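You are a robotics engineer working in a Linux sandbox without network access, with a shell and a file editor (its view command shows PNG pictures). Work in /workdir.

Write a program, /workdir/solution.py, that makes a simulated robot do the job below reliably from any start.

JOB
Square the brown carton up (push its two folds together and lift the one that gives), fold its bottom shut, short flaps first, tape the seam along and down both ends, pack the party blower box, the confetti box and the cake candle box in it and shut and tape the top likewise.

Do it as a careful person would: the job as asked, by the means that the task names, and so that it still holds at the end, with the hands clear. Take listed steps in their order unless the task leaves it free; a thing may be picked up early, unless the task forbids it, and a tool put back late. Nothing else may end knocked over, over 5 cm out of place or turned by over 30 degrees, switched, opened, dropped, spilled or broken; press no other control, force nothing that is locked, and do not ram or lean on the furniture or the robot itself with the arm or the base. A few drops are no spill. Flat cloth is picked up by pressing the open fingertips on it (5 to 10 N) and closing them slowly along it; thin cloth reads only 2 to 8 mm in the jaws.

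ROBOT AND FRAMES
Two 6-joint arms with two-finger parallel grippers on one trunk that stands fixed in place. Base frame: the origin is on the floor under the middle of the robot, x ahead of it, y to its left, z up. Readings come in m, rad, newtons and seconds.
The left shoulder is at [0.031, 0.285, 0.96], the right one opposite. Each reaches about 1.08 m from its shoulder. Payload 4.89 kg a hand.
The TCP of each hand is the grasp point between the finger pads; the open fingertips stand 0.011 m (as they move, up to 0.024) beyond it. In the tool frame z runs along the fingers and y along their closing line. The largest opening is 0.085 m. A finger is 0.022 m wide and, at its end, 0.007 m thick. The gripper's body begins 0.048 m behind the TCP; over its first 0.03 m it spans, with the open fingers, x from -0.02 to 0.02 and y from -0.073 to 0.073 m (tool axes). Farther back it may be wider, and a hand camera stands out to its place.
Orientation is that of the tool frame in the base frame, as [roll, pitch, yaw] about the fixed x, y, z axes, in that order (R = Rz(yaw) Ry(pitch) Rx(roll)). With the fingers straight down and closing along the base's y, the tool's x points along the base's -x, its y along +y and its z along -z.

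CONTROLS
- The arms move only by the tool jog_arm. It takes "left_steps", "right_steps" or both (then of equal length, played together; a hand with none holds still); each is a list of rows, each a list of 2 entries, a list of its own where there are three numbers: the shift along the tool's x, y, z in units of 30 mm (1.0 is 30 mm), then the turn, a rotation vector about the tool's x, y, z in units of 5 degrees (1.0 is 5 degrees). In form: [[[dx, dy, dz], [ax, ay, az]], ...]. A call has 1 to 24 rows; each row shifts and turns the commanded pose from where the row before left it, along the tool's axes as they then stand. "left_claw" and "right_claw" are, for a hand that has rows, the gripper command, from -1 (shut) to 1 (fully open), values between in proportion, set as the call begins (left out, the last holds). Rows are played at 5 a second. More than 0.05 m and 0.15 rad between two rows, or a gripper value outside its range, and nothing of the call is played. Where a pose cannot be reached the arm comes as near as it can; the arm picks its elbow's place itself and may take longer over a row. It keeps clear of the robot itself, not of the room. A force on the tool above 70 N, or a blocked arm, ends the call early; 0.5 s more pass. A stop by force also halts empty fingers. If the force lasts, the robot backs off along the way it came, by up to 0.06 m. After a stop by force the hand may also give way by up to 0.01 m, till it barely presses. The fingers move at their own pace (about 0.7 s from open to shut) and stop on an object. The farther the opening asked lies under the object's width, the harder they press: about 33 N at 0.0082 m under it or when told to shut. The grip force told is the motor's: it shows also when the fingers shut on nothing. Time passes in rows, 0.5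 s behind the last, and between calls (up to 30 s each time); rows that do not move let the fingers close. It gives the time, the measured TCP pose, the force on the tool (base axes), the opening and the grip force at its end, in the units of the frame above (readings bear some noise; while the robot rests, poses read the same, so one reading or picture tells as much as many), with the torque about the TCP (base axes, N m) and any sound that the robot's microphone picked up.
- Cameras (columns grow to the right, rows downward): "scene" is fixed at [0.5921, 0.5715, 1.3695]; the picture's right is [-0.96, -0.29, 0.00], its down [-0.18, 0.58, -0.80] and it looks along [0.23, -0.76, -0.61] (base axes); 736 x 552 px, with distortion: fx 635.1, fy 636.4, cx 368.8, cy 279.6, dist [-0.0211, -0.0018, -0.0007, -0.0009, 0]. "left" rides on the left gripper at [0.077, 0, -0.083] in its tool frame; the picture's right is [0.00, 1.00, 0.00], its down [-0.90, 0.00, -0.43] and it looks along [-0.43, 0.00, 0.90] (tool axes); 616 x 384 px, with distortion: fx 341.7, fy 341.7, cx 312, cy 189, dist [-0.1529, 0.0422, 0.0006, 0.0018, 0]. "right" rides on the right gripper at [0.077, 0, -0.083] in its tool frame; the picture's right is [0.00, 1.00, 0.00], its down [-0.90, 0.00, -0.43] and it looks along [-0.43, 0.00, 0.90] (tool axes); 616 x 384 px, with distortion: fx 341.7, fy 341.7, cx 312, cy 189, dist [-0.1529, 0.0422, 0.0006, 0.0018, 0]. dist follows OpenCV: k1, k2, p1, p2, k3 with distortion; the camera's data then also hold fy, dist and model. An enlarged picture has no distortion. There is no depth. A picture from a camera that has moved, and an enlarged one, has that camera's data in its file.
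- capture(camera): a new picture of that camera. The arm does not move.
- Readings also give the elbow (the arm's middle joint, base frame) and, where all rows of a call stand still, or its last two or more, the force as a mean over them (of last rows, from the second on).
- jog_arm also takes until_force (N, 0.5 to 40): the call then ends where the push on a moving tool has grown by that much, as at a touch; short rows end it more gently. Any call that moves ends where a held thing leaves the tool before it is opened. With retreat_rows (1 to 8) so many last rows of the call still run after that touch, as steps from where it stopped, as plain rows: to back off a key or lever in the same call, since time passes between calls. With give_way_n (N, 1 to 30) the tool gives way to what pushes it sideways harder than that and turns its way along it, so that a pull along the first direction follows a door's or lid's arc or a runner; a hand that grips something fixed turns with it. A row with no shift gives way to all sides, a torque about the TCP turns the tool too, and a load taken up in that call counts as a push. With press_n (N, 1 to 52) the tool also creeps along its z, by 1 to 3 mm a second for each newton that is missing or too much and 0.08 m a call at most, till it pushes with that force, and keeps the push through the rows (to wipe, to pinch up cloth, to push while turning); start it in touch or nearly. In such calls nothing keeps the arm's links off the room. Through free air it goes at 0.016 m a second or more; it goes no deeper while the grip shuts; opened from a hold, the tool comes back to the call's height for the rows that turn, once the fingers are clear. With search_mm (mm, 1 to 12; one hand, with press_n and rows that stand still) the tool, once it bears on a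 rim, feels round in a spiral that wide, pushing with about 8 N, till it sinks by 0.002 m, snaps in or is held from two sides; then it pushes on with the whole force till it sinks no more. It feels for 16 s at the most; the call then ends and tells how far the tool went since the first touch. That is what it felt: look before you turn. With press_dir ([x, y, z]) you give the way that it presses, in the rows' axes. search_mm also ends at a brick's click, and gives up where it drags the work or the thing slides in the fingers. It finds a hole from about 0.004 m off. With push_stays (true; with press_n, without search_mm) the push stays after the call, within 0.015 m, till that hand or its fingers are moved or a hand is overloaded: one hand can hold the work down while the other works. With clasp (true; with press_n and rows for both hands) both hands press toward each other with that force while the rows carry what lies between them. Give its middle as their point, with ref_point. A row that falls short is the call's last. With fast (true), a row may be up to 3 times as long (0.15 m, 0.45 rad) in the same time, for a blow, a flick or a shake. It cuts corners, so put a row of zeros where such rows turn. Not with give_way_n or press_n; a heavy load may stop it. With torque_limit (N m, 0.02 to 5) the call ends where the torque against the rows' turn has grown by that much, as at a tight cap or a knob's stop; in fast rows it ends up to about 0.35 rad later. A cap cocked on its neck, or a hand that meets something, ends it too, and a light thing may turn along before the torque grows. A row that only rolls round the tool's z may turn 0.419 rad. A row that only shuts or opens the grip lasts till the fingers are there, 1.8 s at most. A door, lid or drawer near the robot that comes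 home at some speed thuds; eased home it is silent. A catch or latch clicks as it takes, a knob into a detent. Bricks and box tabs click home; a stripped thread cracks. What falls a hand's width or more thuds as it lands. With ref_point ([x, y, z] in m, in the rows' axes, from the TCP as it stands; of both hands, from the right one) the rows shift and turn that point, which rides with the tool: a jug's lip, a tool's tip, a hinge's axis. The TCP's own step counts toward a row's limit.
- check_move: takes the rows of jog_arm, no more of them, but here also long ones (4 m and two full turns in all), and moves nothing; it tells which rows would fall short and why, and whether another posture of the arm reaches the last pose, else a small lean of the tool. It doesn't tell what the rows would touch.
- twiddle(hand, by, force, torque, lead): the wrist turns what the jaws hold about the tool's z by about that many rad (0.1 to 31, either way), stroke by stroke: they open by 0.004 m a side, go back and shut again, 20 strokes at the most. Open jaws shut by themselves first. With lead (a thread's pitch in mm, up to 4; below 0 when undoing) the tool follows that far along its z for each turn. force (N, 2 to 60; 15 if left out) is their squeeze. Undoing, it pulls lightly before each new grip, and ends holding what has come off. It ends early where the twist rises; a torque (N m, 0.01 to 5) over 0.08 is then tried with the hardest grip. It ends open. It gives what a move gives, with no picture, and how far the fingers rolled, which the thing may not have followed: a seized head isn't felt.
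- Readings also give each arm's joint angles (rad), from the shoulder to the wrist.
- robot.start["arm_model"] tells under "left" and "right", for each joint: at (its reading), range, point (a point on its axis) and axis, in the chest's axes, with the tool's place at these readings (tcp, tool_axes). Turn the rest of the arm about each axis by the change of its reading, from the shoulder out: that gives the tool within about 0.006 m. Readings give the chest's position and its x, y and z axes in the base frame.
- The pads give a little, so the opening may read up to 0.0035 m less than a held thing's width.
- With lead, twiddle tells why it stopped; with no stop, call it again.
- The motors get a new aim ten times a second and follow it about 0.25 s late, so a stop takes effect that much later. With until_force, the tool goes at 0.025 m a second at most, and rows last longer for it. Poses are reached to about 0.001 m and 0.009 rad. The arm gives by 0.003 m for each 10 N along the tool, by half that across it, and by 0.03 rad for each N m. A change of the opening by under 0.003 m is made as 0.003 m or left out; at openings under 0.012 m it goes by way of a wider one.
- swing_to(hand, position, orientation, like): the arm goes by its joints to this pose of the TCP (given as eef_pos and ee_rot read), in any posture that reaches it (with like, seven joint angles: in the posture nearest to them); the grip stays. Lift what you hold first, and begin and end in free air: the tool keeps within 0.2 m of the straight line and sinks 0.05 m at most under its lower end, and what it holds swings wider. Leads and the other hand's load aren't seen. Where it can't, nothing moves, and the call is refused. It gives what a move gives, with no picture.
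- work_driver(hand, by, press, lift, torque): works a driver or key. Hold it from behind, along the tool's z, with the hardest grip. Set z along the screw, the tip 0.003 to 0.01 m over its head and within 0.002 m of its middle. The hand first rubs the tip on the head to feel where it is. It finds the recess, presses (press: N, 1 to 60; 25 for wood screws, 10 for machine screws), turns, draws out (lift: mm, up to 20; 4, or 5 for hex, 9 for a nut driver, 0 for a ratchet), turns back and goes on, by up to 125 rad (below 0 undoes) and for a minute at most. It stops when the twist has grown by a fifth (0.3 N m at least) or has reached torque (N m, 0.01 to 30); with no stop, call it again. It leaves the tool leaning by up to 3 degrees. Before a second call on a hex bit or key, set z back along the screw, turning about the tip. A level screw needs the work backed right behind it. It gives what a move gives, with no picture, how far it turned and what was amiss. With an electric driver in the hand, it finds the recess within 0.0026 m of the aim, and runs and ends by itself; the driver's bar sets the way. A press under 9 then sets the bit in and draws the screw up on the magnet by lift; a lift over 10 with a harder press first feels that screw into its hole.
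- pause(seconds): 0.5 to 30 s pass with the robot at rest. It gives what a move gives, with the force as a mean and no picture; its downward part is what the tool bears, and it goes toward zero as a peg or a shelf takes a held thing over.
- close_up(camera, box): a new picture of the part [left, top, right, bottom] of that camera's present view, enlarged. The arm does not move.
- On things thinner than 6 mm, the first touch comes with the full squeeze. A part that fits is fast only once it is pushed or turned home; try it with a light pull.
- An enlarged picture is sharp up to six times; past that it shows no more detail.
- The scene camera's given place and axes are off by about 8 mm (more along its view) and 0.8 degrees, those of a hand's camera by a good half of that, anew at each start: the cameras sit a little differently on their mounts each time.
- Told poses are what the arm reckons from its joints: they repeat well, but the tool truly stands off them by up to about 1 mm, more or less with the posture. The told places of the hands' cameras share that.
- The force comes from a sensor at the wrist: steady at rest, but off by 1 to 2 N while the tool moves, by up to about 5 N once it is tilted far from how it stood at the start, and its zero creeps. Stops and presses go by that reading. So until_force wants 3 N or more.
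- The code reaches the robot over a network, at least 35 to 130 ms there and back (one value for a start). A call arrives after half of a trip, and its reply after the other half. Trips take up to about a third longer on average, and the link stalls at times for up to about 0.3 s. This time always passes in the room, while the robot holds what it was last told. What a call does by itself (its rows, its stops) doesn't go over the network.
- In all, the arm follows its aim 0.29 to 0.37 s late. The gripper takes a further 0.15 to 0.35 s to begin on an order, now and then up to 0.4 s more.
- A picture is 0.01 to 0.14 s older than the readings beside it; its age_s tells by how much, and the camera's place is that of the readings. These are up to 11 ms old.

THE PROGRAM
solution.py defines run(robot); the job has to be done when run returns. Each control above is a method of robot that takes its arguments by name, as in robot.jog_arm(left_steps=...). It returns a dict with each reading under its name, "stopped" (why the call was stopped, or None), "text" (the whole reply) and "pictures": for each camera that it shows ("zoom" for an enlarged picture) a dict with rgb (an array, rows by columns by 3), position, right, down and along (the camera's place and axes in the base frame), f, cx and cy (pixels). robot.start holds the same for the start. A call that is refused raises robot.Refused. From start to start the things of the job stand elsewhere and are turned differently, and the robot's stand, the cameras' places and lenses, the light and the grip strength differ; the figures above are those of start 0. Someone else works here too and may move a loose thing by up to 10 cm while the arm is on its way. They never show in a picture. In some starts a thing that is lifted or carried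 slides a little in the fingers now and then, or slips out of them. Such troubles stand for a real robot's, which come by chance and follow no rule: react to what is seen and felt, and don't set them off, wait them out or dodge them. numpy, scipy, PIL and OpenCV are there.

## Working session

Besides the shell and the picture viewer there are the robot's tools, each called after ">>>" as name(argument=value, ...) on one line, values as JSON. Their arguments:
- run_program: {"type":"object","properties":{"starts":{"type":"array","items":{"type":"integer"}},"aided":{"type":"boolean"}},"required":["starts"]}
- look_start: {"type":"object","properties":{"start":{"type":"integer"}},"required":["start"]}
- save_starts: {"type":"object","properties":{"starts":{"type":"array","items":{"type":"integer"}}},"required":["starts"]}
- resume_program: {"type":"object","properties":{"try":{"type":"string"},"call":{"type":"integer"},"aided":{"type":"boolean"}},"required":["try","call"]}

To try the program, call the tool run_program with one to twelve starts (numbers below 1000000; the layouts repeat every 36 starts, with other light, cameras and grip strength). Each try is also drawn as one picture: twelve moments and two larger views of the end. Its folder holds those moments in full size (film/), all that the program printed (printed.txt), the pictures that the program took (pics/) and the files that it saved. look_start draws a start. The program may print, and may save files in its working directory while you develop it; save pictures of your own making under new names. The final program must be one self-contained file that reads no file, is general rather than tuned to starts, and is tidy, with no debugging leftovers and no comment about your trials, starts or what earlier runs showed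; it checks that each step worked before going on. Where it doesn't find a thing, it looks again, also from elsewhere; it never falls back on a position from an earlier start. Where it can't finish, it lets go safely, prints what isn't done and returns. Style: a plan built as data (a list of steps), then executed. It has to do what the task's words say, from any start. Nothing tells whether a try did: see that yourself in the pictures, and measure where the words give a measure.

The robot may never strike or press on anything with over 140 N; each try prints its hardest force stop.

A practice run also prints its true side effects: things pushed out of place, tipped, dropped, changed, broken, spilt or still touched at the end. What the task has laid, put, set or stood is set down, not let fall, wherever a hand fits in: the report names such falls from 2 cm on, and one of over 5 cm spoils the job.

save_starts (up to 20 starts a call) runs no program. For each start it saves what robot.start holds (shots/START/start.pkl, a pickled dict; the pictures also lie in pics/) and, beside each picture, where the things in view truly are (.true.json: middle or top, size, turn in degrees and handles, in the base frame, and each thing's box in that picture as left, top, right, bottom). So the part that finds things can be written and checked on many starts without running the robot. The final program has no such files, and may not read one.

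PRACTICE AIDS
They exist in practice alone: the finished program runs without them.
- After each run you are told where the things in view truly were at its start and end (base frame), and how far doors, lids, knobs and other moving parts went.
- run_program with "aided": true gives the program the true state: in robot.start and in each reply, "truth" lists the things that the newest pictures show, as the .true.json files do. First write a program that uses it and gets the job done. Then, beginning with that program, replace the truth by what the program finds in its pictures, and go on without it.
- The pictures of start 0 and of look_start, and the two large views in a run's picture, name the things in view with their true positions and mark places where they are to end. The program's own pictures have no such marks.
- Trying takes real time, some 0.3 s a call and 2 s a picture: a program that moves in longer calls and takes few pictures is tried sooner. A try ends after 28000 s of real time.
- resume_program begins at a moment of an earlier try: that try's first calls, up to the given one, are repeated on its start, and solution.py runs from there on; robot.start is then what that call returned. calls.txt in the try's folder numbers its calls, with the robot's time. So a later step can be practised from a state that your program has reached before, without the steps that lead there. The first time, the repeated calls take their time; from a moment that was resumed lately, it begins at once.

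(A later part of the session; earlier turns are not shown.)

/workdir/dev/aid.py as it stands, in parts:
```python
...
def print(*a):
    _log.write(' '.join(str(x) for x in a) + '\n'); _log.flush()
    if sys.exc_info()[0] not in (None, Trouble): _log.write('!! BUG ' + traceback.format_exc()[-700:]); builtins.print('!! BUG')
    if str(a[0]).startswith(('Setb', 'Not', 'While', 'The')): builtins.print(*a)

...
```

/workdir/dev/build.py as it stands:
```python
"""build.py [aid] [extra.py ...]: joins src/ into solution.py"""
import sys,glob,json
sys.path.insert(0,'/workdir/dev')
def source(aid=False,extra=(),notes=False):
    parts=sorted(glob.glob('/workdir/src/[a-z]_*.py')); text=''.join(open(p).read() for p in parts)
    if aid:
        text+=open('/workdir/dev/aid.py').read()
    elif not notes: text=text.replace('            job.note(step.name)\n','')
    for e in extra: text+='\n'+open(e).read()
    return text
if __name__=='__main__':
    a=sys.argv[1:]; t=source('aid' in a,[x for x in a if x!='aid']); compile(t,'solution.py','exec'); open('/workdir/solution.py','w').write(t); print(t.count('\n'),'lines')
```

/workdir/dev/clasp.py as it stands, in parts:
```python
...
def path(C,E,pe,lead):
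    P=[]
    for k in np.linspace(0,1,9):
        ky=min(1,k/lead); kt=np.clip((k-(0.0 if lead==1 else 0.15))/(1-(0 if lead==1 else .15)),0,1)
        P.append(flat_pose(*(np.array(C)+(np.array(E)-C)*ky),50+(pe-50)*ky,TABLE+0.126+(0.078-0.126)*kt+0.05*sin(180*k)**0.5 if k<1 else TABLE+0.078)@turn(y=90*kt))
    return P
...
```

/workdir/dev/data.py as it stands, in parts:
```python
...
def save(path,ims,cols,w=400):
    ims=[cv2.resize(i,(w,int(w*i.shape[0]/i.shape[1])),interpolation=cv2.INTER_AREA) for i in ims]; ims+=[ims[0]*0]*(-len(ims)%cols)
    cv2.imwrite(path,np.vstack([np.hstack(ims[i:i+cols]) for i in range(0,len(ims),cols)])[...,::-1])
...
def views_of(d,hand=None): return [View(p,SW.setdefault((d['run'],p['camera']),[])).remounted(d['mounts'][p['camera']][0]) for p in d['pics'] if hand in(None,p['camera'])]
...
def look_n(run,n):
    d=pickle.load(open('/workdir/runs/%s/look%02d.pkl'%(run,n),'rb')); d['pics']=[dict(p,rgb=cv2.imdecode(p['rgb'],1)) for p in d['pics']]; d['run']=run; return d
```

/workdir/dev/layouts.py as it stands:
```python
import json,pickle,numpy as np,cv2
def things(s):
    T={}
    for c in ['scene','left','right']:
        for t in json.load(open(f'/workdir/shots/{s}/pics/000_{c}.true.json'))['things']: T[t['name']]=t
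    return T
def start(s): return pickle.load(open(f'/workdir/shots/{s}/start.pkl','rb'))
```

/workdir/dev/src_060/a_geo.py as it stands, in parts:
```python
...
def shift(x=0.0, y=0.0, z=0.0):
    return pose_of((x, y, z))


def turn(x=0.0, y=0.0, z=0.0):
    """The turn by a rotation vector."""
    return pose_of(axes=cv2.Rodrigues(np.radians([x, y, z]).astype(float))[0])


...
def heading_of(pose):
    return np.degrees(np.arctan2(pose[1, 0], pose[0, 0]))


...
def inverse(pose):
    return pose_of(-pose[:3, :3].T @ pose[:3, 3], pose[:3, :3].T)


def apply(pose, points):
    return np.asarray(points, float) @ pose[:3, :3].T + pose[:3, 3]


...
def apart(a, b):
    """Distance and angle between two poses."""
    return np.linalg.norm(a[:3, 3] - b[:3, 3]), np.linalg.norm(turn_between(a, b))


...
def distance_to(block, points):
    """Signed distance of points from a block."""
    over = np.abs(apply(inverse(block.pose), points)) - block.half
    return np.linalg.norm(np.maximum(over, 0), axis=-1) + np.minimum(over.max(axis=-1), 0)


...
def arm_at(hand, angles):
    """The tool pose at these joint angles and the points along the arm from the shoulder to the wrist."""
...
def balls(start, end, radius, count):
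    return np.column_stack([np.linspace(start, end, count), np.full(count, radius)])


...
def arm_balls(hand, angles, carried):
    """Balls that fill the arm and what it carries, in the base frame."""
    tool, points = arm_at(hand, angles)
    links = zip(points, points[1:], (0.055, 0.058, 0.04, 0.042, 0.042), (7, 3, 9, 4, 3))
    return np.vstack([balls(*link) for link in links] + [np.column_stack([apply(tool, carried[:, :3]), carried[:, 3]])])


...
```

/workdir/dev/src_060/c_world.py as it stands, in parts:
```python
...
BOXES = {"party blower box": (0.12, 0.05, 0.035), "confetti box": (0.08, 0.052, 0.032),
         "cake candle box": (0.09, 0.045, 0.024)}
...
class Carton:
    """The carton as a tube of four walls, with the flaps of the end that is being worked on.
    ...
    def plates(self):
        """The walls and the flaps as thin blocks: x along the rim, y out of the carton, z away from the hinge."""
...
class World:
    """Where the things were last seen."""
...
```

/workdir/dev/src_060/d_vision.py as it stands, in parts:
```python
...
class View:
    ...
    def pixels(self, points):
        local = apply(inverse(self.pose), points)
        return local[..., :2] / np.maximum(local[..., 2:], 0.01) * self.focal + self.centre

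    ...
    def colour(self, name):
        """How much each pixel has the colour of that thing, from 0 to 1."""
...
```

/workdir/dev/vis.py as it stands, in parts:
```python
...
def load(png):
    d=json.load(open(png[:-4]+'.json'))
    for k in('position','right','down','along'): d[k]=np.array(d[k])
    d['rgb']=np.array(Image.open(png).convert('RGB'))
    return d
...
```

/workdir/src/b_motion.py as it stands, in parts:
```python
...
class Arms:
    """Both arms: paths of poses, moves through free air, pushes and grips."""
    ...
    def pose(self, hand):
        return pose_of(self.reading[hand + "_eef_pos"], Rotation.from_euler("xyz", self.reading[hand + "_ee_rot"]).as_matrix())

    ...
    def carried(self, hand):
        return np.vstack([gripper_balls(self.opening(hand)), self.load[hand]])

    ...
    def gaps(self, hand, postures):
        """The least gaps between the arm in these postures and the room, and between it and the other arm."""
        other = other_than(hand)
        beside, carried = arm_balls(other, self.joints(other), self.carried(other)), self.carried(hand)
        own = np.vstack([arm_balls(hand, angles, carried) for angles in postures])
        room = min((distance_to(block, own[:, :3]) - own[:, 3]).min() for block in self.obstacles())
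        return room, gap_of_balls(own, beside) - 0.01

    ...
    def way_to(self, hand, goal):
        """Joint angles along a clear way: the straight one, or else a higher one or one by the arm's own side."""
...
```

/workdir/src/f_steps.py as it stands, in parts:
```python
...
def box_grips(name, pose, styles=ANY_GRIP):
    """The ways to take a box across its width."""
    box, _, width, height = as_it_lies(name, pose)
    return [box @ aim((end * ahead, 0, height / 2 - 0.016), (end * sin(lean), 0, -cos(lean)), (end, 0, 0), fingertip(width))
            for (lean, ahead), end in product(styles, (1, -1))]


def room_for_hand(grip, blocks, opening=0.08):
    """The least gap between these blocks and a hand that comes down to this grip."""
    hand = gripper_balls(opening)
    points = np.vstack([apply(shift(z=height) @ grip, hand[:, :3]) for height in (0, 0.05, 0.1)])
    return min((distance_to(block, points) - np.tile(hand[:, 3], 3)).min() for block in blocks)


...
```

```bash
cd /workdir && for s in 1068 1058 1046 1071 1052 1044; do echo "=== $s"; awk '/INJECTED/{p=1} p' runs/060_start$s/log.txt | grep -v '^    ~\|low match\|^   check\|^  carton' | cut -c1-175 | sed 's/Setback while trying to//; s/survey edge 0.[0-9]* gun \[[^]]*\]/survey/; s/  */ /g' | head -17; done
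```

```text
=== 1068
 pack the party blower box: INJECTED drop of the party blower box at 0.25, [795. -87. 997.].
 survey party [ 4.1 -5.3 -7.5 -1.2] tilt 90 up 1.0 confe [-0.6 5.3 0. -1.5] cake [-2.5 0.9 0. -0.2] 
# pack the party blower box t=655 call 274
 box right party blower box [ 1.2 2.5 0. -0.1] tilt 90 up 0.0 match 0.63
 take the party blower box 0.035 7.7 [ 0.3 -0.2 -0.1]
 slide 0.6
 survey party [ 1.9 -9.9 -7.5 1.5] tilt 90 up 1.0 confe [-0.3 5. 0. -0.9] cake [-1.5 0.7 0. -0.6] 
 survey party [ 2.5 -8.2 -7.5 1.6] tilt 90 up 1.0 confe [-1.1 5.2 0. -1.5] cake [-1.9 1.1 0. -1. ] 
 survey party [ 4.8 -8. -7.5 2. ] tilt 90 up 1.0 confe [-1.6 5.4 0. -0.8] cake [-1.6 1. 0. -0.6] 
 pack the party blower box: a hand has met something on its way in.
 survey party [ 2.6 -8.8 -7.5 3.5] tilt 90 up 1.0 confe [-0.5 5.1 0. -2. ] cake [-1.6 1.3 0. -0.6] 
# pack the party blower box t=930 call 384
 pack the party blower box: a hand has met something on its way in.
 survey party [ 4.3 -8.5 -7.5 0.9] tilt 90 up 1.0 confe [-0.6 5.1 0. -1.6] cake [-2.2 1.2 0. -1. ] 
# pack the party blower box t=993 call 409
 survey party [ 4. -8.4 -7.5 1.5] tilt 90 up 1.0 confe [-1.1 5.5 0. -0.8] cake [-1.9 0.6 0. -0.2] 
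 pack the party blower box: a hand has met something on its way in.
=== 1058
 pack the confetti box: INJECTED drop of the confetti box at 1.00, [ 712. -189. 979.].
 survey confe [1. 1.1 0.5 0.2] cake [1.3 1.6 0. 0. ] 
# pack the confetti box t=690 call 290
# pack the cake candle box t=710 call 295
 box right cake candle box [-1.2 -1.4 0. 0. ] match 0.63
 take the cake candle box 0.0441 11.0 [0.8 0.2 2.2]
 pack the cake candle box: INJECTED drop of the cake candle box at 0.54, [764. -44. 965.].
 survey cake [ -3.1 7.1 -10. -8. ] tilt 90 up 1.0
# pack the cake candle box t=771 call 326
 pack the cake candle box: a hand has met something on its way in.
 survey cake [ -5.2 6.3 -10. -1. ] tilt 90 up 1.0
# pack the cake candle box t=830 call 350
 pack the cake candle box: a hand has met something on its way in.
 survey cake [ -6.3 6.5 -10. -4.3] tilt 90 up 1.0
# pack the cake candle box t=888 call 374
 pack the cake candle box: a hand has met something on its way in.
 survey cake [ -5.8 7.1 -10. 0.2] tilt 90 up 1.0
=== 1046
 pack the party blower box: INJECTED drop of the party blower box at 0.52, [ 789. -112. 1038.].
 survey edge 0.628 gun n o t r u t h party n o t r u t h confe n o t r u t h cake n o t r u t h
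# pack the party blower box t=613 call 261
 box right party blower box n o t r u t h match 0.99
 take the party blower box 0.0491 14.2 [-0.3 0.9 2.8]
 slide -0.6
 box right party blower box [ 2.2 1. 1. -0.5] tilt 180 up 1.0 match 0.99 in carton [3.3 1.5 0. ]
# pack the confetti box t=668 call 281
 box right confetti box [-0.4 -0.9 0. 0. ] match 0.64
 take the confetti box 0.0511 14.3 [ 0.3 -0.1 0.9]
 pack the confetti box: INJECTED drop of the confetti box at 0.21, [807. -14. 930.].
 survey confe [-2.8 0.7 -5. -0.8] tilt 12 up 1.0 cake [-2.2 -1.4 0. 0. ] 
# pack the confetti box t=729 call 310
 box right confetti box [ 0.9 2.3 -5. 0. ] tilt 12 up 1.0 match 0.63
 take the confetti box 0.0511 15.6 [ 0.2 -0.1 1.5]
 slide -2.2
 pack the confetti box: a hand has met something on its way in.
=== 1071
 pack the confetti box: INJECTED drop of the confetti box at 0.74, [ 738. -102. 1009.].
 survey confe [ 14. -17.7 -27.5 -45. ] tilt 90 up 1.0 cake [-0.7 2.1 0. 0. ] 
# pack the confetti box t=749 call 316
 pack the confetti box: a hand has met something on its way in.
 survey confe [ 10.5 -20.5 -27.5 -50.9] tilt 90 up 1.0 cake [-0.3 2.5 0. 0. ] 
# pack the confetti box t=811 call 340
 pack the confetti box: a hand has met something on its way in.
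 survey confe [ 8.6 -16. -27.5 -52.6] tilt 90 up 1.0 cake [-0.5 2.9 0. 1.1] 
# pack the confetti box t=873 call 364
 pack the confetti box: a hand has met something on its way in.
 survey confe [ 10.6 -17.6 -27.5 -52. ] tilt 90 up 1.0 cake [0.8 3. 0. 0. ] 
# pack the confetti box t=939 call 388
 pack the confetti box: a hand has met something on its way in.
 survey confe [ 10.8 -18. -27.5 -46. ] tilt 90 up 1.0 cake [0.4 3. 0. 0.8] 
# pack the confetti box t=1002 call 412
 pack the confetti box: a hand has met something on its way in.
 survey confe [ 9.9 -20.6 -27.5 -57.5] tilt 90 up 1.0 cake [0.2 3. 0. 0. ] 
=== 1052
 pack the party blower box: INJECTED drop of the party blower box at 0.47, [ 832. -120. 1022.].
 survey party [-1. 1.8 -6.5 0. ] tilt 174 up 1.0 confe [-0.1 -0.8 0. 0.2] cake [ 0.1 -0.7 0. -1.1] 
# pack the party blower box t=665 call 276
 survey party [-1.9 3.9 -5.5 3. ] tilt 174 up 1.0 confe [ 0.1 -0.7 0. 1.7] cake [ 0.1 -0.8 0. -0.2] 
 box right party blower box [ 3.5 1.3 -5.5 0.8] tilt 174 up 1.0 match 1.00
 take the party blower box 0.0497 10.4 [-0.9 0.8 0.9]
 slide 5.5
 box right party blower box [ 1.2 -0.2 1. -0.2] tilt 180 up 1.0 match 0.99 in carton [4.4 1. 0.8]
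# pack the confetti box t=786 call 324
 box left confetti box [-0.3 2.5 0. 0.6] match 0.47
 take the confetti box 0.0515 9.2 [ 0.1 0.1 -0.6]
 slide -3.0
 box right confetti box [ 0.5 -0.9 0. 1.1] match 0.64
 take the confetti box 0.052 10.1 [0.6 0.6 0.6]
 slide 2.3
 box right confetti box [ 0.9 -1.1 0.5 -1.2] match 0.57 in carton [-2.3 -1.9 -2.2]
# pack the cake candle box t=873 call 359
=== 1044
 pack the party blower box: INJECTED drop of the party blower box at 0.86, [ 771. -150. 1035.].
 survey party [-2.5 -1.9 -4. 1.5] tilt 180 up 1.0 confe [ 2.2 -2.4 0. 0.9] cake [-0.2 1.2 0. 0.6] 
# pack the party blower box t=998 call 424
 survey party [ 0.7 -3. -4. 2.5] tilt 180 up 1.0 confe [ 0.8 -2.7 0. 0.4] cake [-0.4 1.1 0. 1. ] 
 survey party [ 0.2 -3.6 -3. 1.8] tilt 172 up 1.0 confe [ 1.9 -2.1 0. -0.6] cake [-1.2 0.9 0. -0.2] 
 survey party [ 0.4 -2.5 -3. 1.5] tilt 172 up 1.0 confe [ 1.7 -2.3 0. -1.4] cake [-0.9 1.2 0. -1. ] 
 survey party [ 0.6 -2.7 -3. -0.1] tilt 172 up 1.0 confe [ 1.5 -2.7 0. 0. ] cake [-1. 1. 0. -0.5] 
 survey party [-0. -3.2 -3. 0.5] tilt 172 up 1.0 confe [ 2.2 -2.2 0. 0.5] cake [ 0. 1.2 0. -0.1] 
 survey party [-0.6 -3. -2. 0.5] tilt 172 up 1.0 confe [ 2.3 -2.1 0. -0.8] cake [-1.1 1.4 0. -0.2] 
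 survey party [-0.3 -2.9 -2. 3.1] tilt 172 up 1.0 confe [ 2. -2.2 0. 0.5] cake [-0.5 1.2 0. -0.6] 
 box right party blower box [-1.8 -4.3 -2. -0.2] tilt 172 up 1.0 match 0.97 in carton [-4.3 32.1 -2.4]
 take the party blower box 0.0515 12.7 [-1. 0. 0.6]
 slide 3.9
 box right party blower box [0.8 2.1 1. 0.1] tilt 180 up 1.0 match 0.99 in carton [-3.7 -1.9 0. ]
 pack the party blower box: the party blower box does not come to lie in the carton.
 survey party [-0.8 36.1 1. 5. ] tilt 180 up 1.0 confe [ 1.7 -1.9 0. 0.7] cake [-0.9 1.4 0. -1. ] 
# pack the party blower box t=1592 call 684
```

```bash
cd /workdir && cat > /tmp/v.py <<'E'
import sys; sys.path.insert(0,'/workdir/dev')
from data import *
ims=[]
def last_survey(run,name,k=-1):
    out=[]
    for f in sorted(glob.glob('/workdir/runs/%s/look*.pkl'%run),key=lambda f:int(f.split('look')[1][:-4])):
        d=pickle.load(open(f,'rb'))
        if d['kind']=='survey' and name in d['step']: out.append(int(f.split('look')[1][:-4]))
    return out
for run,name,k in (('1068','party blower box',3),('1058','cake candle box',0),('1046','confetti box',1),('1071','confetti box',0),('1052','cake candle box',1),('1044','party blower box',3)):
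    ns=last_survey('060_start'+run,name); d=look_n('060_start'+run,ns[min(k,len(ns)-1)]); t=d['truth'].get(name); c=d['after']['carton']
    print(run,ns,t and {k:t[k] for k in t if k in('centre','yaw','tilt','size')},'carton',np.round([c['x'],c['y'],c['heading']],3),np.round(c['flaps']))
    V=views_of(d); V.sort(key=lambda v:-(v.colour(name)*v.telling).sum())
    for v in V[:2]:
        p=v.pixels(np.array(t['centre']))[:2].astype(int); im=np.uint8(np.clip(v.rgb,0,255)); im=cv2.copyMakeBorder(im,150,150,150,150,0); ims.append(im[p[1]+60:p[1]+240,p[0]+30:p[0]+270])
save('/workdir/v/a.png',ims,4,420)
E
python3 /tmp/v.py; for s in 1046 1052 1044; do echo "=== $s"; awk '/INJECTED/{p=1} p' runs/060_start$s/log.txt | grep -v '^    ~\|low match\|^   check' | cut -c1-175 | sed 's/Setback while trying to//; s/survey edge 0.[0-9]* gun \[[^]]*\]/survey/; s/  */ /g' | sed -n '19,30p'; done
```

```text
1068 [21, 23, 24, 25, 26, 27, 28, 29, 30, 31, 32, 33, 34, 35, 36] {'centre': [0.835, -0.103, 0.765], 'size': [0.12, 0.05, 0.035], 'yaw': 0.0, 'tilt': 90} carton [ 0.703 -0.196 49.772] [-29.  -1. -27.   2.]
1058 [27, 28, 29, 30, 31, 32, 33, 34] {'centre': [0.773, -0.062, 0.762], 'size': [0.09, 0.045, 0.024], 'yaw': 150.0, 'tilt': 90} carton [ 0.698 -0.205 49.283] [-26.  -2. -32.   3.]
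1046 [25, 27, 29, 31, 33, 35, 36, 37] {'centre': [0.808, -0.051, 0.756], 'size': [0.08, 0.052, 0.032], 'yaw': 155.0, 'tilt': 0} carton [ 0.737 -0.198 58.332] [-0.  5. -3.  8.]
1071 [28, 29, 30, 31, 32, 33, 34, 35] {'centre': [0.643, -0.163, 0.787], 'size': [0.08, 0.052, 0.032], 'yaw': 140.0, 'tilt': 90} carton [ 0.702 -0.198 49.471] [-29.  -1. -29.   2.]
1052 [31, 32, 34, 36, 38, 40, 42, 44, 46] {'centre': [0.769, -0.215, 0.823], 'size': [0.09, 0.045, 0.024], 'yaw': 45.0, 'tilt': 0} carton [ 0.775 -0.231 50.005] [-28.  -0. -29.   2.]
1044 [34, 35, 36, 37, 38, 39, 40, 41, 44, 45, 47, 49, 51, 53, 55, 57] {'centre': [0.753, -0.172, 0.765], 'size': [0.12, 0.05, 0.035], 'yaw': 48.0, 'tilt': 172} carton [ 0.783 -0.195 49.053] [-36.   0. -40.   3.]
=== 1046
 slide -2.2
 pack the confetti box: a hand has met something on its way in.
 slide -0.9
 !! truth residual max [0.1 0.1 0.2] mean [-0. -0. -0.] tilt 3
 carton (0.7367 -0.1975) h58.3 c90 f-0 5 -3 8 shares 0.56 moved [17. -2.] err [ 30. 2. -1. -2. -10. 6. 5. 7.]
 survey confe [-0.3 0.6 0. -0.1] cake [-2.7 -1.3 0. -0.1] 
# pack the confetti box t=814 call 347
 box right confetti box [-0.3 0.6 0. -0.1] match 0.63
 take the confetti box 0.0511 14.1 [-0.2 0.5 0.9]
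 slide -0.0
 pack the confetti box: a hand has met something on its way in.
 slide -0.9
=== 1052
 box right confetti box [ 0.9 -1.1 0.5 -1.2] match 0.57 in carton [-2.3 -1.9 -2.2]
 carton (0.7766 -0.2317) h50.1 c92 f-30 -2 -27 2 shares 0.82 moved [0. 0.] err [-1. -1. 0. 0. 0. -1. 2. 2.]
# pack the cake candle box t=873 call 359
 box right cake candle box [-0.1 -1.5 0. 0.5] match 0.63
 take the cake candle box 0.0445 8.2 [-0.4 0.4 0.2]
 pack the cake candle box: INJECTED drop of the cake candle box at 0.91, [ 788. -217. 1033.].
 carton (0.7752 -0.2310) h50.1 c92 f-29 -0 -29 2 shares 0.77 moved [-0. 2.] err [-1. 0. 0. -0. 2. 1. -0. 1.]
 survey cake [ 11.3 -35.1 0.5 -4.2] 
# pack the cake candle box t=934 call 388
 carton (0.7752 -0.2309) h50.0 c92 f-28 -0 -29 2 shares 0.77 moved [0. 0.] err [-1. 0. 0. 0. 2. 1. 0. 1.]
 survey cake [ 22.6 -33.5 0.5 -3.1] 
 box right cake candle box [ 18.4 -29.3 11. 1. ] tilt 0 up 0.0 match 0.25 in carton [ 24. -15.8 -4. ]
=== 1044
 box right party blower box [-1.8 -4.3 -2. -0.2] tilt 172 up 1.0 match 0.97 in carton [-4.3 32.1 -2.4]
 take the party blower box 0.0515 12.7 [-1. 0. 0.6]
 slide 3.9
 box right party blower box [0.8 2.1 1. 0.1] tilt 180 up 1.0 match 0.99 in carton [-3.7 -1.9 0. ]
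 pack the party blower box: the party blower box does not come to lie in the carton.
 carton (0.7827 -0.1949) h49.0 c88 f-36 1 -40 3 shares 0.71 moved [-0. 0.] err [-3. -3. -0. 0. 2. 0. -2. 2.]
 survey party [-0.8 36.1 1. 5. ] tilt 180 up 1.0 confe [ 1.7 -1.9 0. 0.7] cake [-0.9 1.4 0. -1. ] 
# pack the party blower box t=1592 call 684
 carton (0.7785 -0.1865) h49.0 c88 f-37 0 -39 3 shares 0.72 moved [4. 9.] err [-3. -4. -0. 0. 2. -0. -2. 2.]
 survey party [-2.9 34.5 1. 5. ] tilt 180 up 1.0 confe [ 2.2 -2.8 0. -0.6] cake [-0.6 1.2 0. -0.6] 
 box right party blower box [ 0.5 32.2 8.5 -6.6] tilt 180 up 0.0 match 0.38 in carton [ -2.3 -27.7 -6.7]
 take the party blower box 0.032 0.9 [-2.6 1.3 4.2]
```

View /workdir/v/a.png

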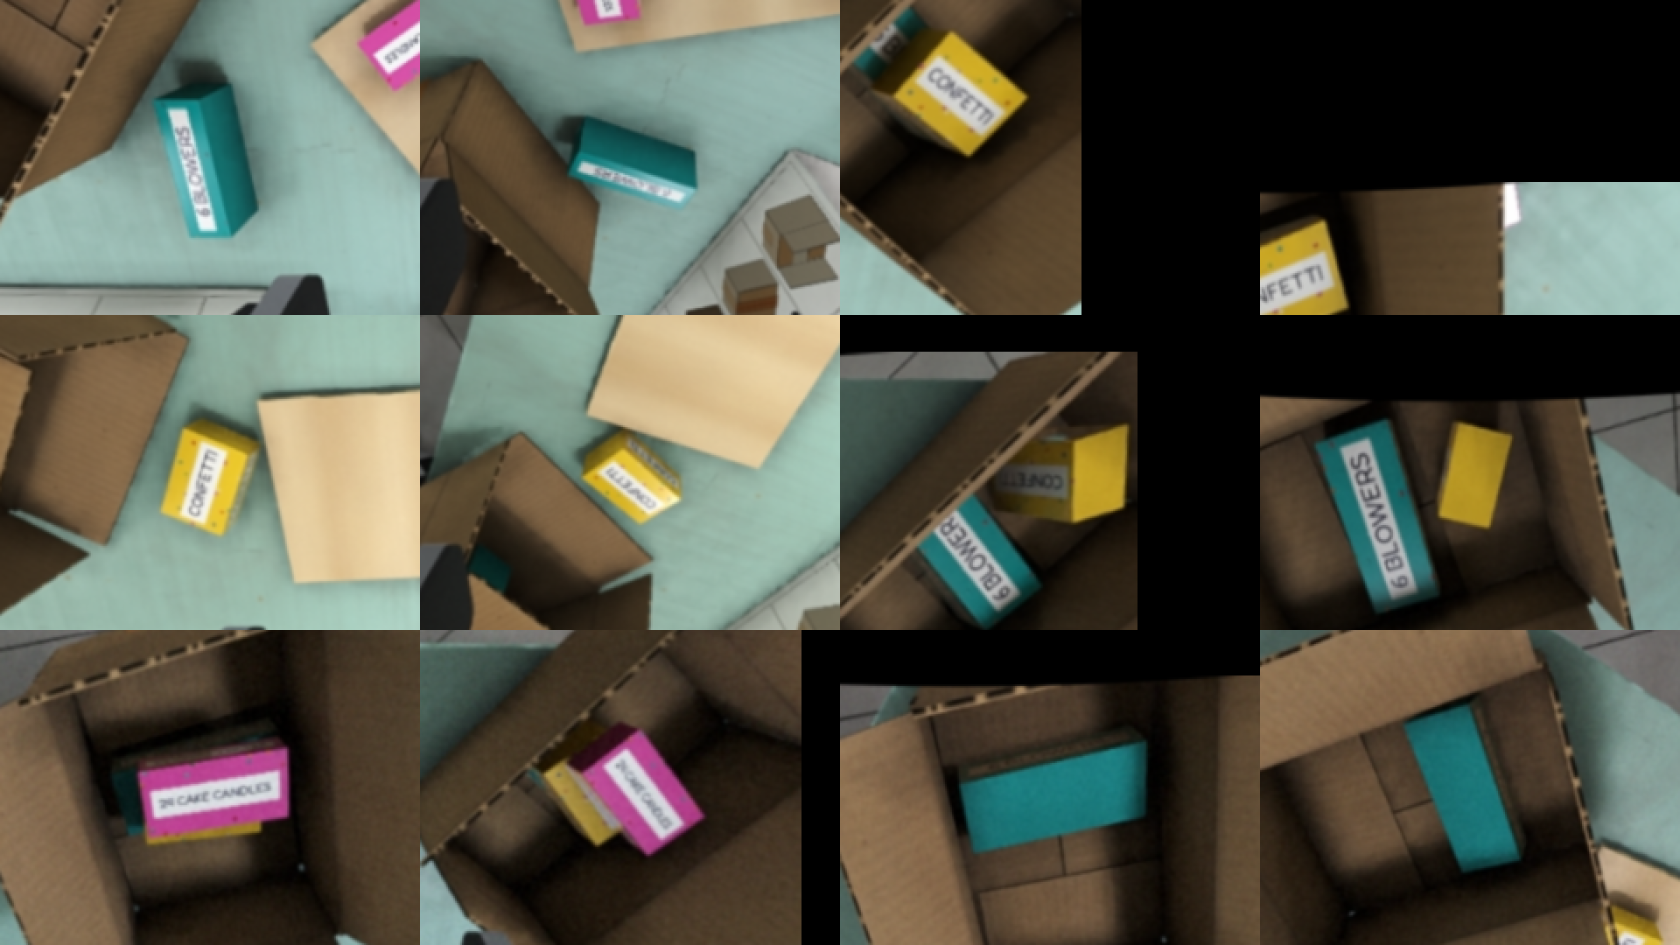

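```bash
cd /workdir && awk '/^# spread/{p=1} p' runs/060_start1046/log.txt | grep -v 'low match\|^   check\|travel.*0.08[45]' | cut -c1-150 | sed 's/Setback while trying to//; s/survey edge 0.[0-9]* gun \[[^]]*\]/survey/; s/  */ /g' | sed -n '8,75p'
```

```text
 ~ 228 travel:383 l [-0.8 -0.4 -0.6] [-1. -0. 0.] 0.0000 
 carton (0.7244 -0.2070) h49.9 c93 f-30 -2 -28 2 shares 0.78 moved [-7. 0.] err [ 0. -0. 0. 0. -0. -1. 4. 1.]
# pack the party blower box t=550 call 232
 ~ 233 travel:383 r [ 0.1 0.2 -0.4] [-1. 0. 0.] 0.0799 
 box right party blower box [-0.2 -1.4 0.5 -0.5] match 0.61
 ~ 235 pick_box:1582 r [ 0.1 -0.3 0.4] [-0. -1. 0.] 0.0799 
 ~ 236 approach:289 r [-0.1 0.8 0.1] [-1. 1. 0.] 0.0799 
 ~ 237 grip:296 r [0.3 0.5 0.5] [-1. 0. 0.] 0.0491 
 take the party blower box 0.0491 12.9 [-0.2 0.5 0.5]
 ~ 238 pick_box:1589 r [ 0.3 -0. -0.6] [-1. -0. 0.] 0.0491 
 ~ 239 _tr:1944 r [0.1 0.2 0.6] [0. 0. 0.] 0.0491 
 pack the party blower box: INJECTED drop of the party blower box at 0.52, [ 789. -112. 1038.].
 ~ 242 back_off:393 l [-0.3 -0.9 -0.8] [-1. 1. 0.] 0.0000 
 ~ 243 back_off:393 r [-0.2 0.2 0.9] [0. 0. 0.] 0.0445 
 ~ 244 travel:383 r [0.2 0.2 0.4] [1. 0. 0.] 0.0445 
 carton (0.7236 -0.2092) h49.5 c93 f-27 -2 -32 3 shares 0.77 moved [-2. -1.]
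 survey edge 0.628 gun n o t r u t h party n o t r u t h confe n o t r u t h cake n o t r u t h
# pack the party blower box t=613 call 261
 ~ 262 travel:383 r [-0.2 -0.1 0.6] [-0. 0. 0.] 0.0805 
 ~ 263 travel:383 r [0.1 0.1 0.3] [-1. -0. 0.] 0.0805 
 box right party blower box n o t r u t h match 0.99
 ~ 265 pick_box:1582 r [ 0.1 -0. 0.4] [-1. -0. 0.] 0.0805 
 ~ 266 approach:289 r [0.1 0.1 0.5] [-0. -0. 0.] 0.0805 
 ~ 267 grip:296 r [0.5 0.8 2.8] [-0. 0. 0.] 0.0491 
 take the party blower box 0.0491 14.2 [-0.3 0.9 2.8]
 ~ 268 pick_box:1589 r [ 0.1 -0. -1. ] [-0. 0. 0.] 0.0491 
 ~ 269 travel:383 r [-0.9 1.1 1.3] [ 1. -2. 0.] 0.0491 
 ~ 270 travel:383 r [-0.9 0.6 1. ] [ 1. -2. 0.] 0.0491 
 slide -0.6
 ~ 272 set_box_down:1601 r [-1.2 0.4 1.3] [ 0. -2. 0.] 0.0491 
 ~ 273 approach:289 r [-0.5 0.3 1.4] [ 0. -2. 0.] 0.0491 
 ~ 274 set_box_down:1603 r [-0.7 0.6 1.8] [ 1. -1. 0.] 0.0491 stopped in row 9 (right hand): the f 
 ~ 275 grip:296 r [-0.8 0.2 1.6] [ 0. -2. 0.] 0.0664 
 ~ 276 set_box_down:1606 r [-0.4 0.3 1.2] [ 0. -1. 0.] 0.0664 
 box right party blower box [ 2.2 1. 1. -0.5] tilt 180 up 1.0 match 0.99 in carton [3.3 1.5 0. ]
 carton (0.7232 -0.2088) h49.6 c93 f-28 -2 -31 2 shares 0.78 moved [0. 1.] err [-0. -0. -0. 0. 1. -1. 0. 1.]
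# pack the confetti box t=668 call 281
 ~ 282 travel:383 r [-0.3 -0.3 0.8] [0. 0. 0.] 0.0805 
 box right confetti box [-0.4 -0.9 0. 0. ] match 0.64
 ~ 284 pick_box:1582 r [ 0.1 -0.2 1.2] [-0. -0. 0.] 0.0805 
 ~ 285 approach:289 r [-0.1 -0.2 1. ] [ 0. -0. 0.] 0.0805 
 ~ 286 grip:296 r [ 0.1 -0.3 0.9] [ 0. -0. 0.] 0.0511 
 take the confetti box 0.0511 14.3 [ 0.3 -0.1 0.9]
 ~ 287 pick_box:1589 r [ 0.2 0.1 -0.4] [-0. -0. 0.] 0.0511 
 ~ 288 _tr:1944 r [0.4 0.3 0. ] [-1. 0. 0.] 0.0511 
 pack the confetti box: INJECTED drop of the confetti box at 0.21, [807. -14. 930.].
 ~ 291 back_off:393 l [-0.1 -0.7 -0.5] [-1. 1. 0.] 0.0851 
 ~ 292 back_off:393 r [-0.3 0.4 0.1] [0. 1. 0.] 0.0464 
 ~ 293 travel:383 r [0.7 0.1 0.9] [1. 1. 0.] 0.0464 
 carton (0.7238 -0.2095) h49.5 c92 f-27 -2 -31 3 shares 0.79 moved [-0. -1.] err [-1. -1. -0. -0. 2. -1. -0. 3.]
 survey confe [-2.8 0.7 -5. -0.8] tilt 12 up 1.0 cake [-2.2 -1.4 0. 0. ] 
# pack the confetti box t=729 call 310
 ~ 311 travel:383 r [1. 0.5 2.5] [ 0. -1. 0.] 0.0808 
 box right confetti box [ 0.9 2.3 -5. 0. ] tilt 12 up 1.0 match 0.63
 ~ 313 pick_box:1582 r [0.4 0.2 1.8] [-0. -1. 0.] 0.0805 
 ~ 314 approach:289 r [0.5 0.2 1.5] [ 0. -1. -0.] 0.0805 
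 ~ 315 grip:296 r [ 0.1 -0.2 1.5] [-0. -1. -0.] 0.0511 
 take the confetti box 0.0511 15.6 [ 0.2 -0.1 1.5]
 ~ 316 pick_box:1589 r [-0. -0.4 -0.1] [-1. 0. -0.] 0.0511 
 ~ 317 travel:383 r [-0.8 0.9 0.7] [ 1. -2. 0.] 0.0511 
 slide -2.2
 ~ 319 set_box_down:1601 r [-0.6 0.5 1.1] [ 1. -2. 0.] 0.0511 
 ~ 320 approach:289 r [-0.2 0.1 3. ] [ 0. -3. 0.] 0.0511 stopped in row 4 (right hand): the f 
 pack the confetti box: a hand has met something on its way in.
 ~ 321 back_off:393 l [-0.3 -1.3 -0.5] [-1. 1. 0.] 0.0851 
 ~ 322 back_off:393 r [-1.3 0.7 0.6] [ 1. -2. 0.] 0.0511 
 ~ 323 travel:383 r [0.4 0.2 1.6] [-0. -0. 0.] 0.0511 
 slide -0.9
```

```bash
cd /workdir && ls runs/060_start1046/pics | grep png | tr '\n' ' ' | cut -c600-1500; sed -n 308,330p runs/060_start1046/calls.txt | tr '\n' ';'
```

```text
left.png 299_right.png 301_right.png 304_right.png 307_right.png 310_right.png 318_right.png 324_right.png 326_right.png 328_right.png 331_right.png 343_left.png 345_left.png 348_left.png 352_right.png 354_right.png 356_right.png 359_right.png 361_right.png 368_right.png 374_right.png 382_left.png 384_left.png 388_left.png 391_right.png 393_right.png 395_right.png 398_right.png 400_right.png 407_right.png 413_right.png 421_left.png 423_left.png 426_left.png 430_right.png 432_right.png 434_right.png 437_right.png 439_right.png 445_right.png 452_right.png 460_left.png 462_left.png 465_left.png 468_right.png 470_right.png 472_right.png 476_right.png 478_right.png 484_right.png 490_right.png 499_left.png 501_left.png 504_left.png 507_right.png 509_right.png 511_right.png 514_right.png 516_right.png 522_right.png 529_right.png 537_left.png 539_left.png 542_left.png 545_right.png 547_right.png 
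308 727.3 s jog_arm;309 728.8 s jog_arm;310 728.9 s capture;311 740.0 s jog_arm;312 740.1 s capture;313 741.5 s jog_arm;314 744.2 s jog_arm;315 746.5 s jog_arm;316 748.1 s jog_arm;317 752.7 s jog_arm;318 752.8 s capture;319 753.8 s jog_arm;320 756.8 s jog_arm;321 757.7 s jog_arm;322 759.3 s jog_arm;323 764.0 s jog_arm;324 764.1 s capture;325 765.1 s jog_arm;326 769.0 s jog_arm;327 771.4 s jog_arm;328 773.4 s jog_arm;329 775.1 s jog_arm;330 780.7 s jog_arm;
```

```bash
cd /workdir && python3 - <<'E'
import cv2,numpy as np,glob
fs=sorted(glob.glob('/workdir/runs/060_start1046/pics/*.png')); print(len(fs), sum(1 for l in open('/workdir/runs/060_start1046/calls.txt') if 'capture' in l))
caps=[int(l.split()[0]) for l in open('/workdir/runs/060_start1046/calls.txt') if 'capture' in l]
fs=[f for f in fs if '000_' not in f]
m=dict(zip(caps,fs)); print([(c,m[c][-14:]) for c in caps if 305<c<340])
ims=[cv2.imread(m[c]) for c in (310,312,318,324)]
cv2.imwrite('/workdir/v/a.png',np.vstack([np.hstack(ims[:2]),np.hstack(ims[2:])]))
E
```

```text
140 137
[(307, '/356_right.png'), (310, '/359_right.png'), (312, '/361_right.png'), (318, '/368_right.png'), (324, '/374_right.png'), (332, 's/382_left.png'), (334, 's/384_left.png'), (337, 's/388_left.png')]
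```

View /workdir/v/a.png

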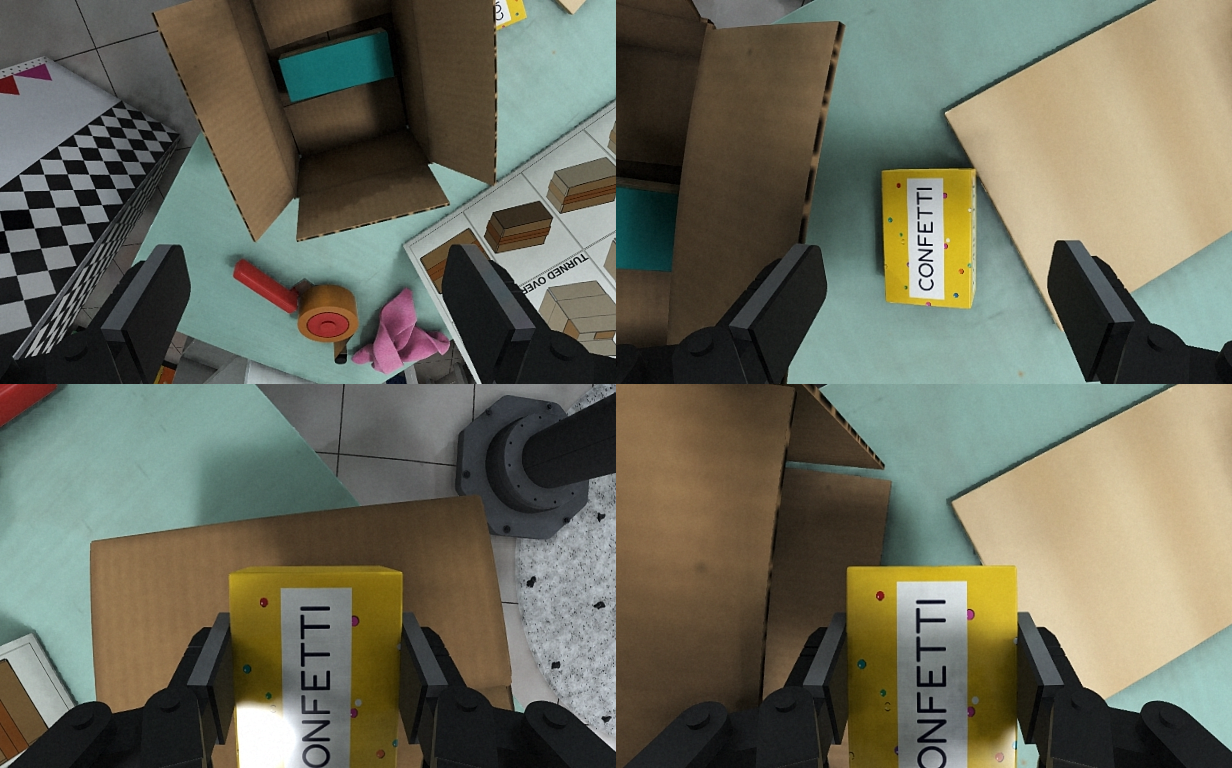

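```bash
cd /workdir && cat > /tmp/t.py <<'E'
import sys; sys.path.insert(0,'/workdir/dev')
from data import *
d=look_n('060_start1046',26); print(d['kind'],d['step'])
w=World(); a=dict(d['after']); a['carton']=Carton(**a['carton']); a['other_states']=[]; vars(w).update(a)
class R:
    start=d['arms']
    class Refused(Exception): pass
    def check_move(s,**k): return dict(text='')
arms=Arms(R(),w.obstacles); name='confetti box'; box=w.boxes[name]; hov=arms.pose('right')
grip=min(box_grips(name,box),key=lambda o:apart(shift(z=-0.1)@hov,o)[1]); F=inverse(w.carton.frame)
print('grip in carton',(F@grip).round(3),'room',room_for_hand(grip,w.carton.plates()))
in_hand=inverse(grip)@box; length=0.08; w.held.add(name)
arms.load['right']=balls(apply(in_hand, (0.025 - length / 2, 0, 0.005)), apply(in_hand, (length / 2 - 0.025, 0, 0.005)), 0.027, 3)
arms.reading=dict(arms.reading,right_grip_width=0.051)
place = w.carton.frame @ shift(z=w.stack + BOXES[name][2] / 2) @ turn(z=180 * (in_hand[0, 0] > 0))
way=arms.way_to('right',shift(z=0.205-w.stack)@place@inverse(in_hand))
for q in way:
    B=arm_balls('right',q,arms.carried('right')); P=arm_at('right',q)[0]
    g=np.array([distance_to(p,B[:,:3])-B[:,3] for p in w.carton.plates()]); k=np.unravel_index(g.argmin(),g.shape)
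    print((F@P)[:3,3],'%.0f'%heading_of(F@P),'gap %.3f'%g.min(),k,len(B),'block %.3f'%arms.gaps('right',[q])[0])
E
python3 /tmp/t.py
```

```text
box pack the confetti box
grip in carton [[-0.249  0.964 -0.096  0.175]
 [ 0.9    0.267  0.345  0.049]
 [ 0.358  0.    -0.934  0.034]
 [ 0.     0.     0.     1.   ]] room 0.0018584825640611657
[0.155 0.04  0.192] 105 gap 0.007 (np.int64(7), np.int64(49)) 53 block -0.003
[0.129 0.035 0.249] 105 gap 0.040 (np.int64(7), np.int64(52)) 53 block 0.030
[0.099 0.034 0.305] 105 gap 0.096 (np.int64(7), np.int64(50)) 53 block 0.085
[0.092 0.031 0.299] 111 gap 0.091 (np.int64(7), np.int64(50)) 53 block 0.079
[0.085 0.027 0.293] 116 gap 0.086 (np.int64(7), np.int64(50)) 53 block 0.073
[0.078 0.024 0.288] 122 gap 0.082 (np.int64(7), np.int64(50)) 53 block 0.067
[0.071 0.021 0.282] 128 gap 0.078 (np.int64(7), np.int64(50)) 53 block 0.061
[0.063 0.018 0.277] 134 gap 0.075 (np.int64(7), np.int64(50)) 53 block 0.056
[0.055 0.015 0.271] 139 gap 0.072 (np.int64(7), np.int64(50)) 53 block 0.051
[0.047 0.012 0.266] 145 gap 0.071 (np.int64(7), np.int64(50)) 53 block 0.046
[0.038 0.01  0.261] 151 gap 0.071 (np.int64(7), np.int64(50)) 53 block 0.041
[0.03  0.007 0.256] 157 gap 0.071 (np.int64(7), np.int64(50)) 53 block 0.036
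[0.021 0.005 0.252] 163 gap 0.073 (np.int64(7), np.int64(50)) 53 block 0.031
[0.012 0.003 0.247] 168 gap 0.077 (np.int64(7), np.int64(50)) 53 block 0.027
[0.002 0.002 0.243] 174 gap 0.081 (np.int64(7), np.int64(50)) 53 block 0.023
[-0.007  0.     0.239] 180 gap 0.081 (np.int64(1), np.int64(52)) 53 block 0.019
[-0.007  0.     0.239] 180 gap 0.081 (np.int64(1), np.int64(52)) 53 block 0.019
```

```bash
cd /workdir && export OMP_NUM_THREADS=1 OPENBLAS_NUM_THREADS=1 && python3 dev/dry2.py 0 5 7 8 15 34 2>&1 | cut -c1-200; python3 dev/build.py aid dev/x_verbose.py
```

```text
 0 t=775 chk 8 calls 267 pics 68 cpu 4 C(0.72 -0.20) 
 5 t=893 chk 6 calls 317 pics 74 cpu 6 C(0.78 -0.20) 
 7 t=772 chk 10 calls 267 pics 68 cpu 4 C(0.70 -0.25) stand it up, bottom on top: rstand 0.026
 8 t=861 chk 8 calls 302 pics 72 cpu 5 C(0.78 -0.23) check the top's tape: relb 0.280
15 t=952 chk 6 calls 333 pics 81 cpu 7 C(0.78 -0.20) pack the party blower box: relb 0.328
34 t=835 chk 6 calls 298 pics 72 cpu 5 C(0.72 -0.20) square the carton up: rgun 0.000
1942 lines
```

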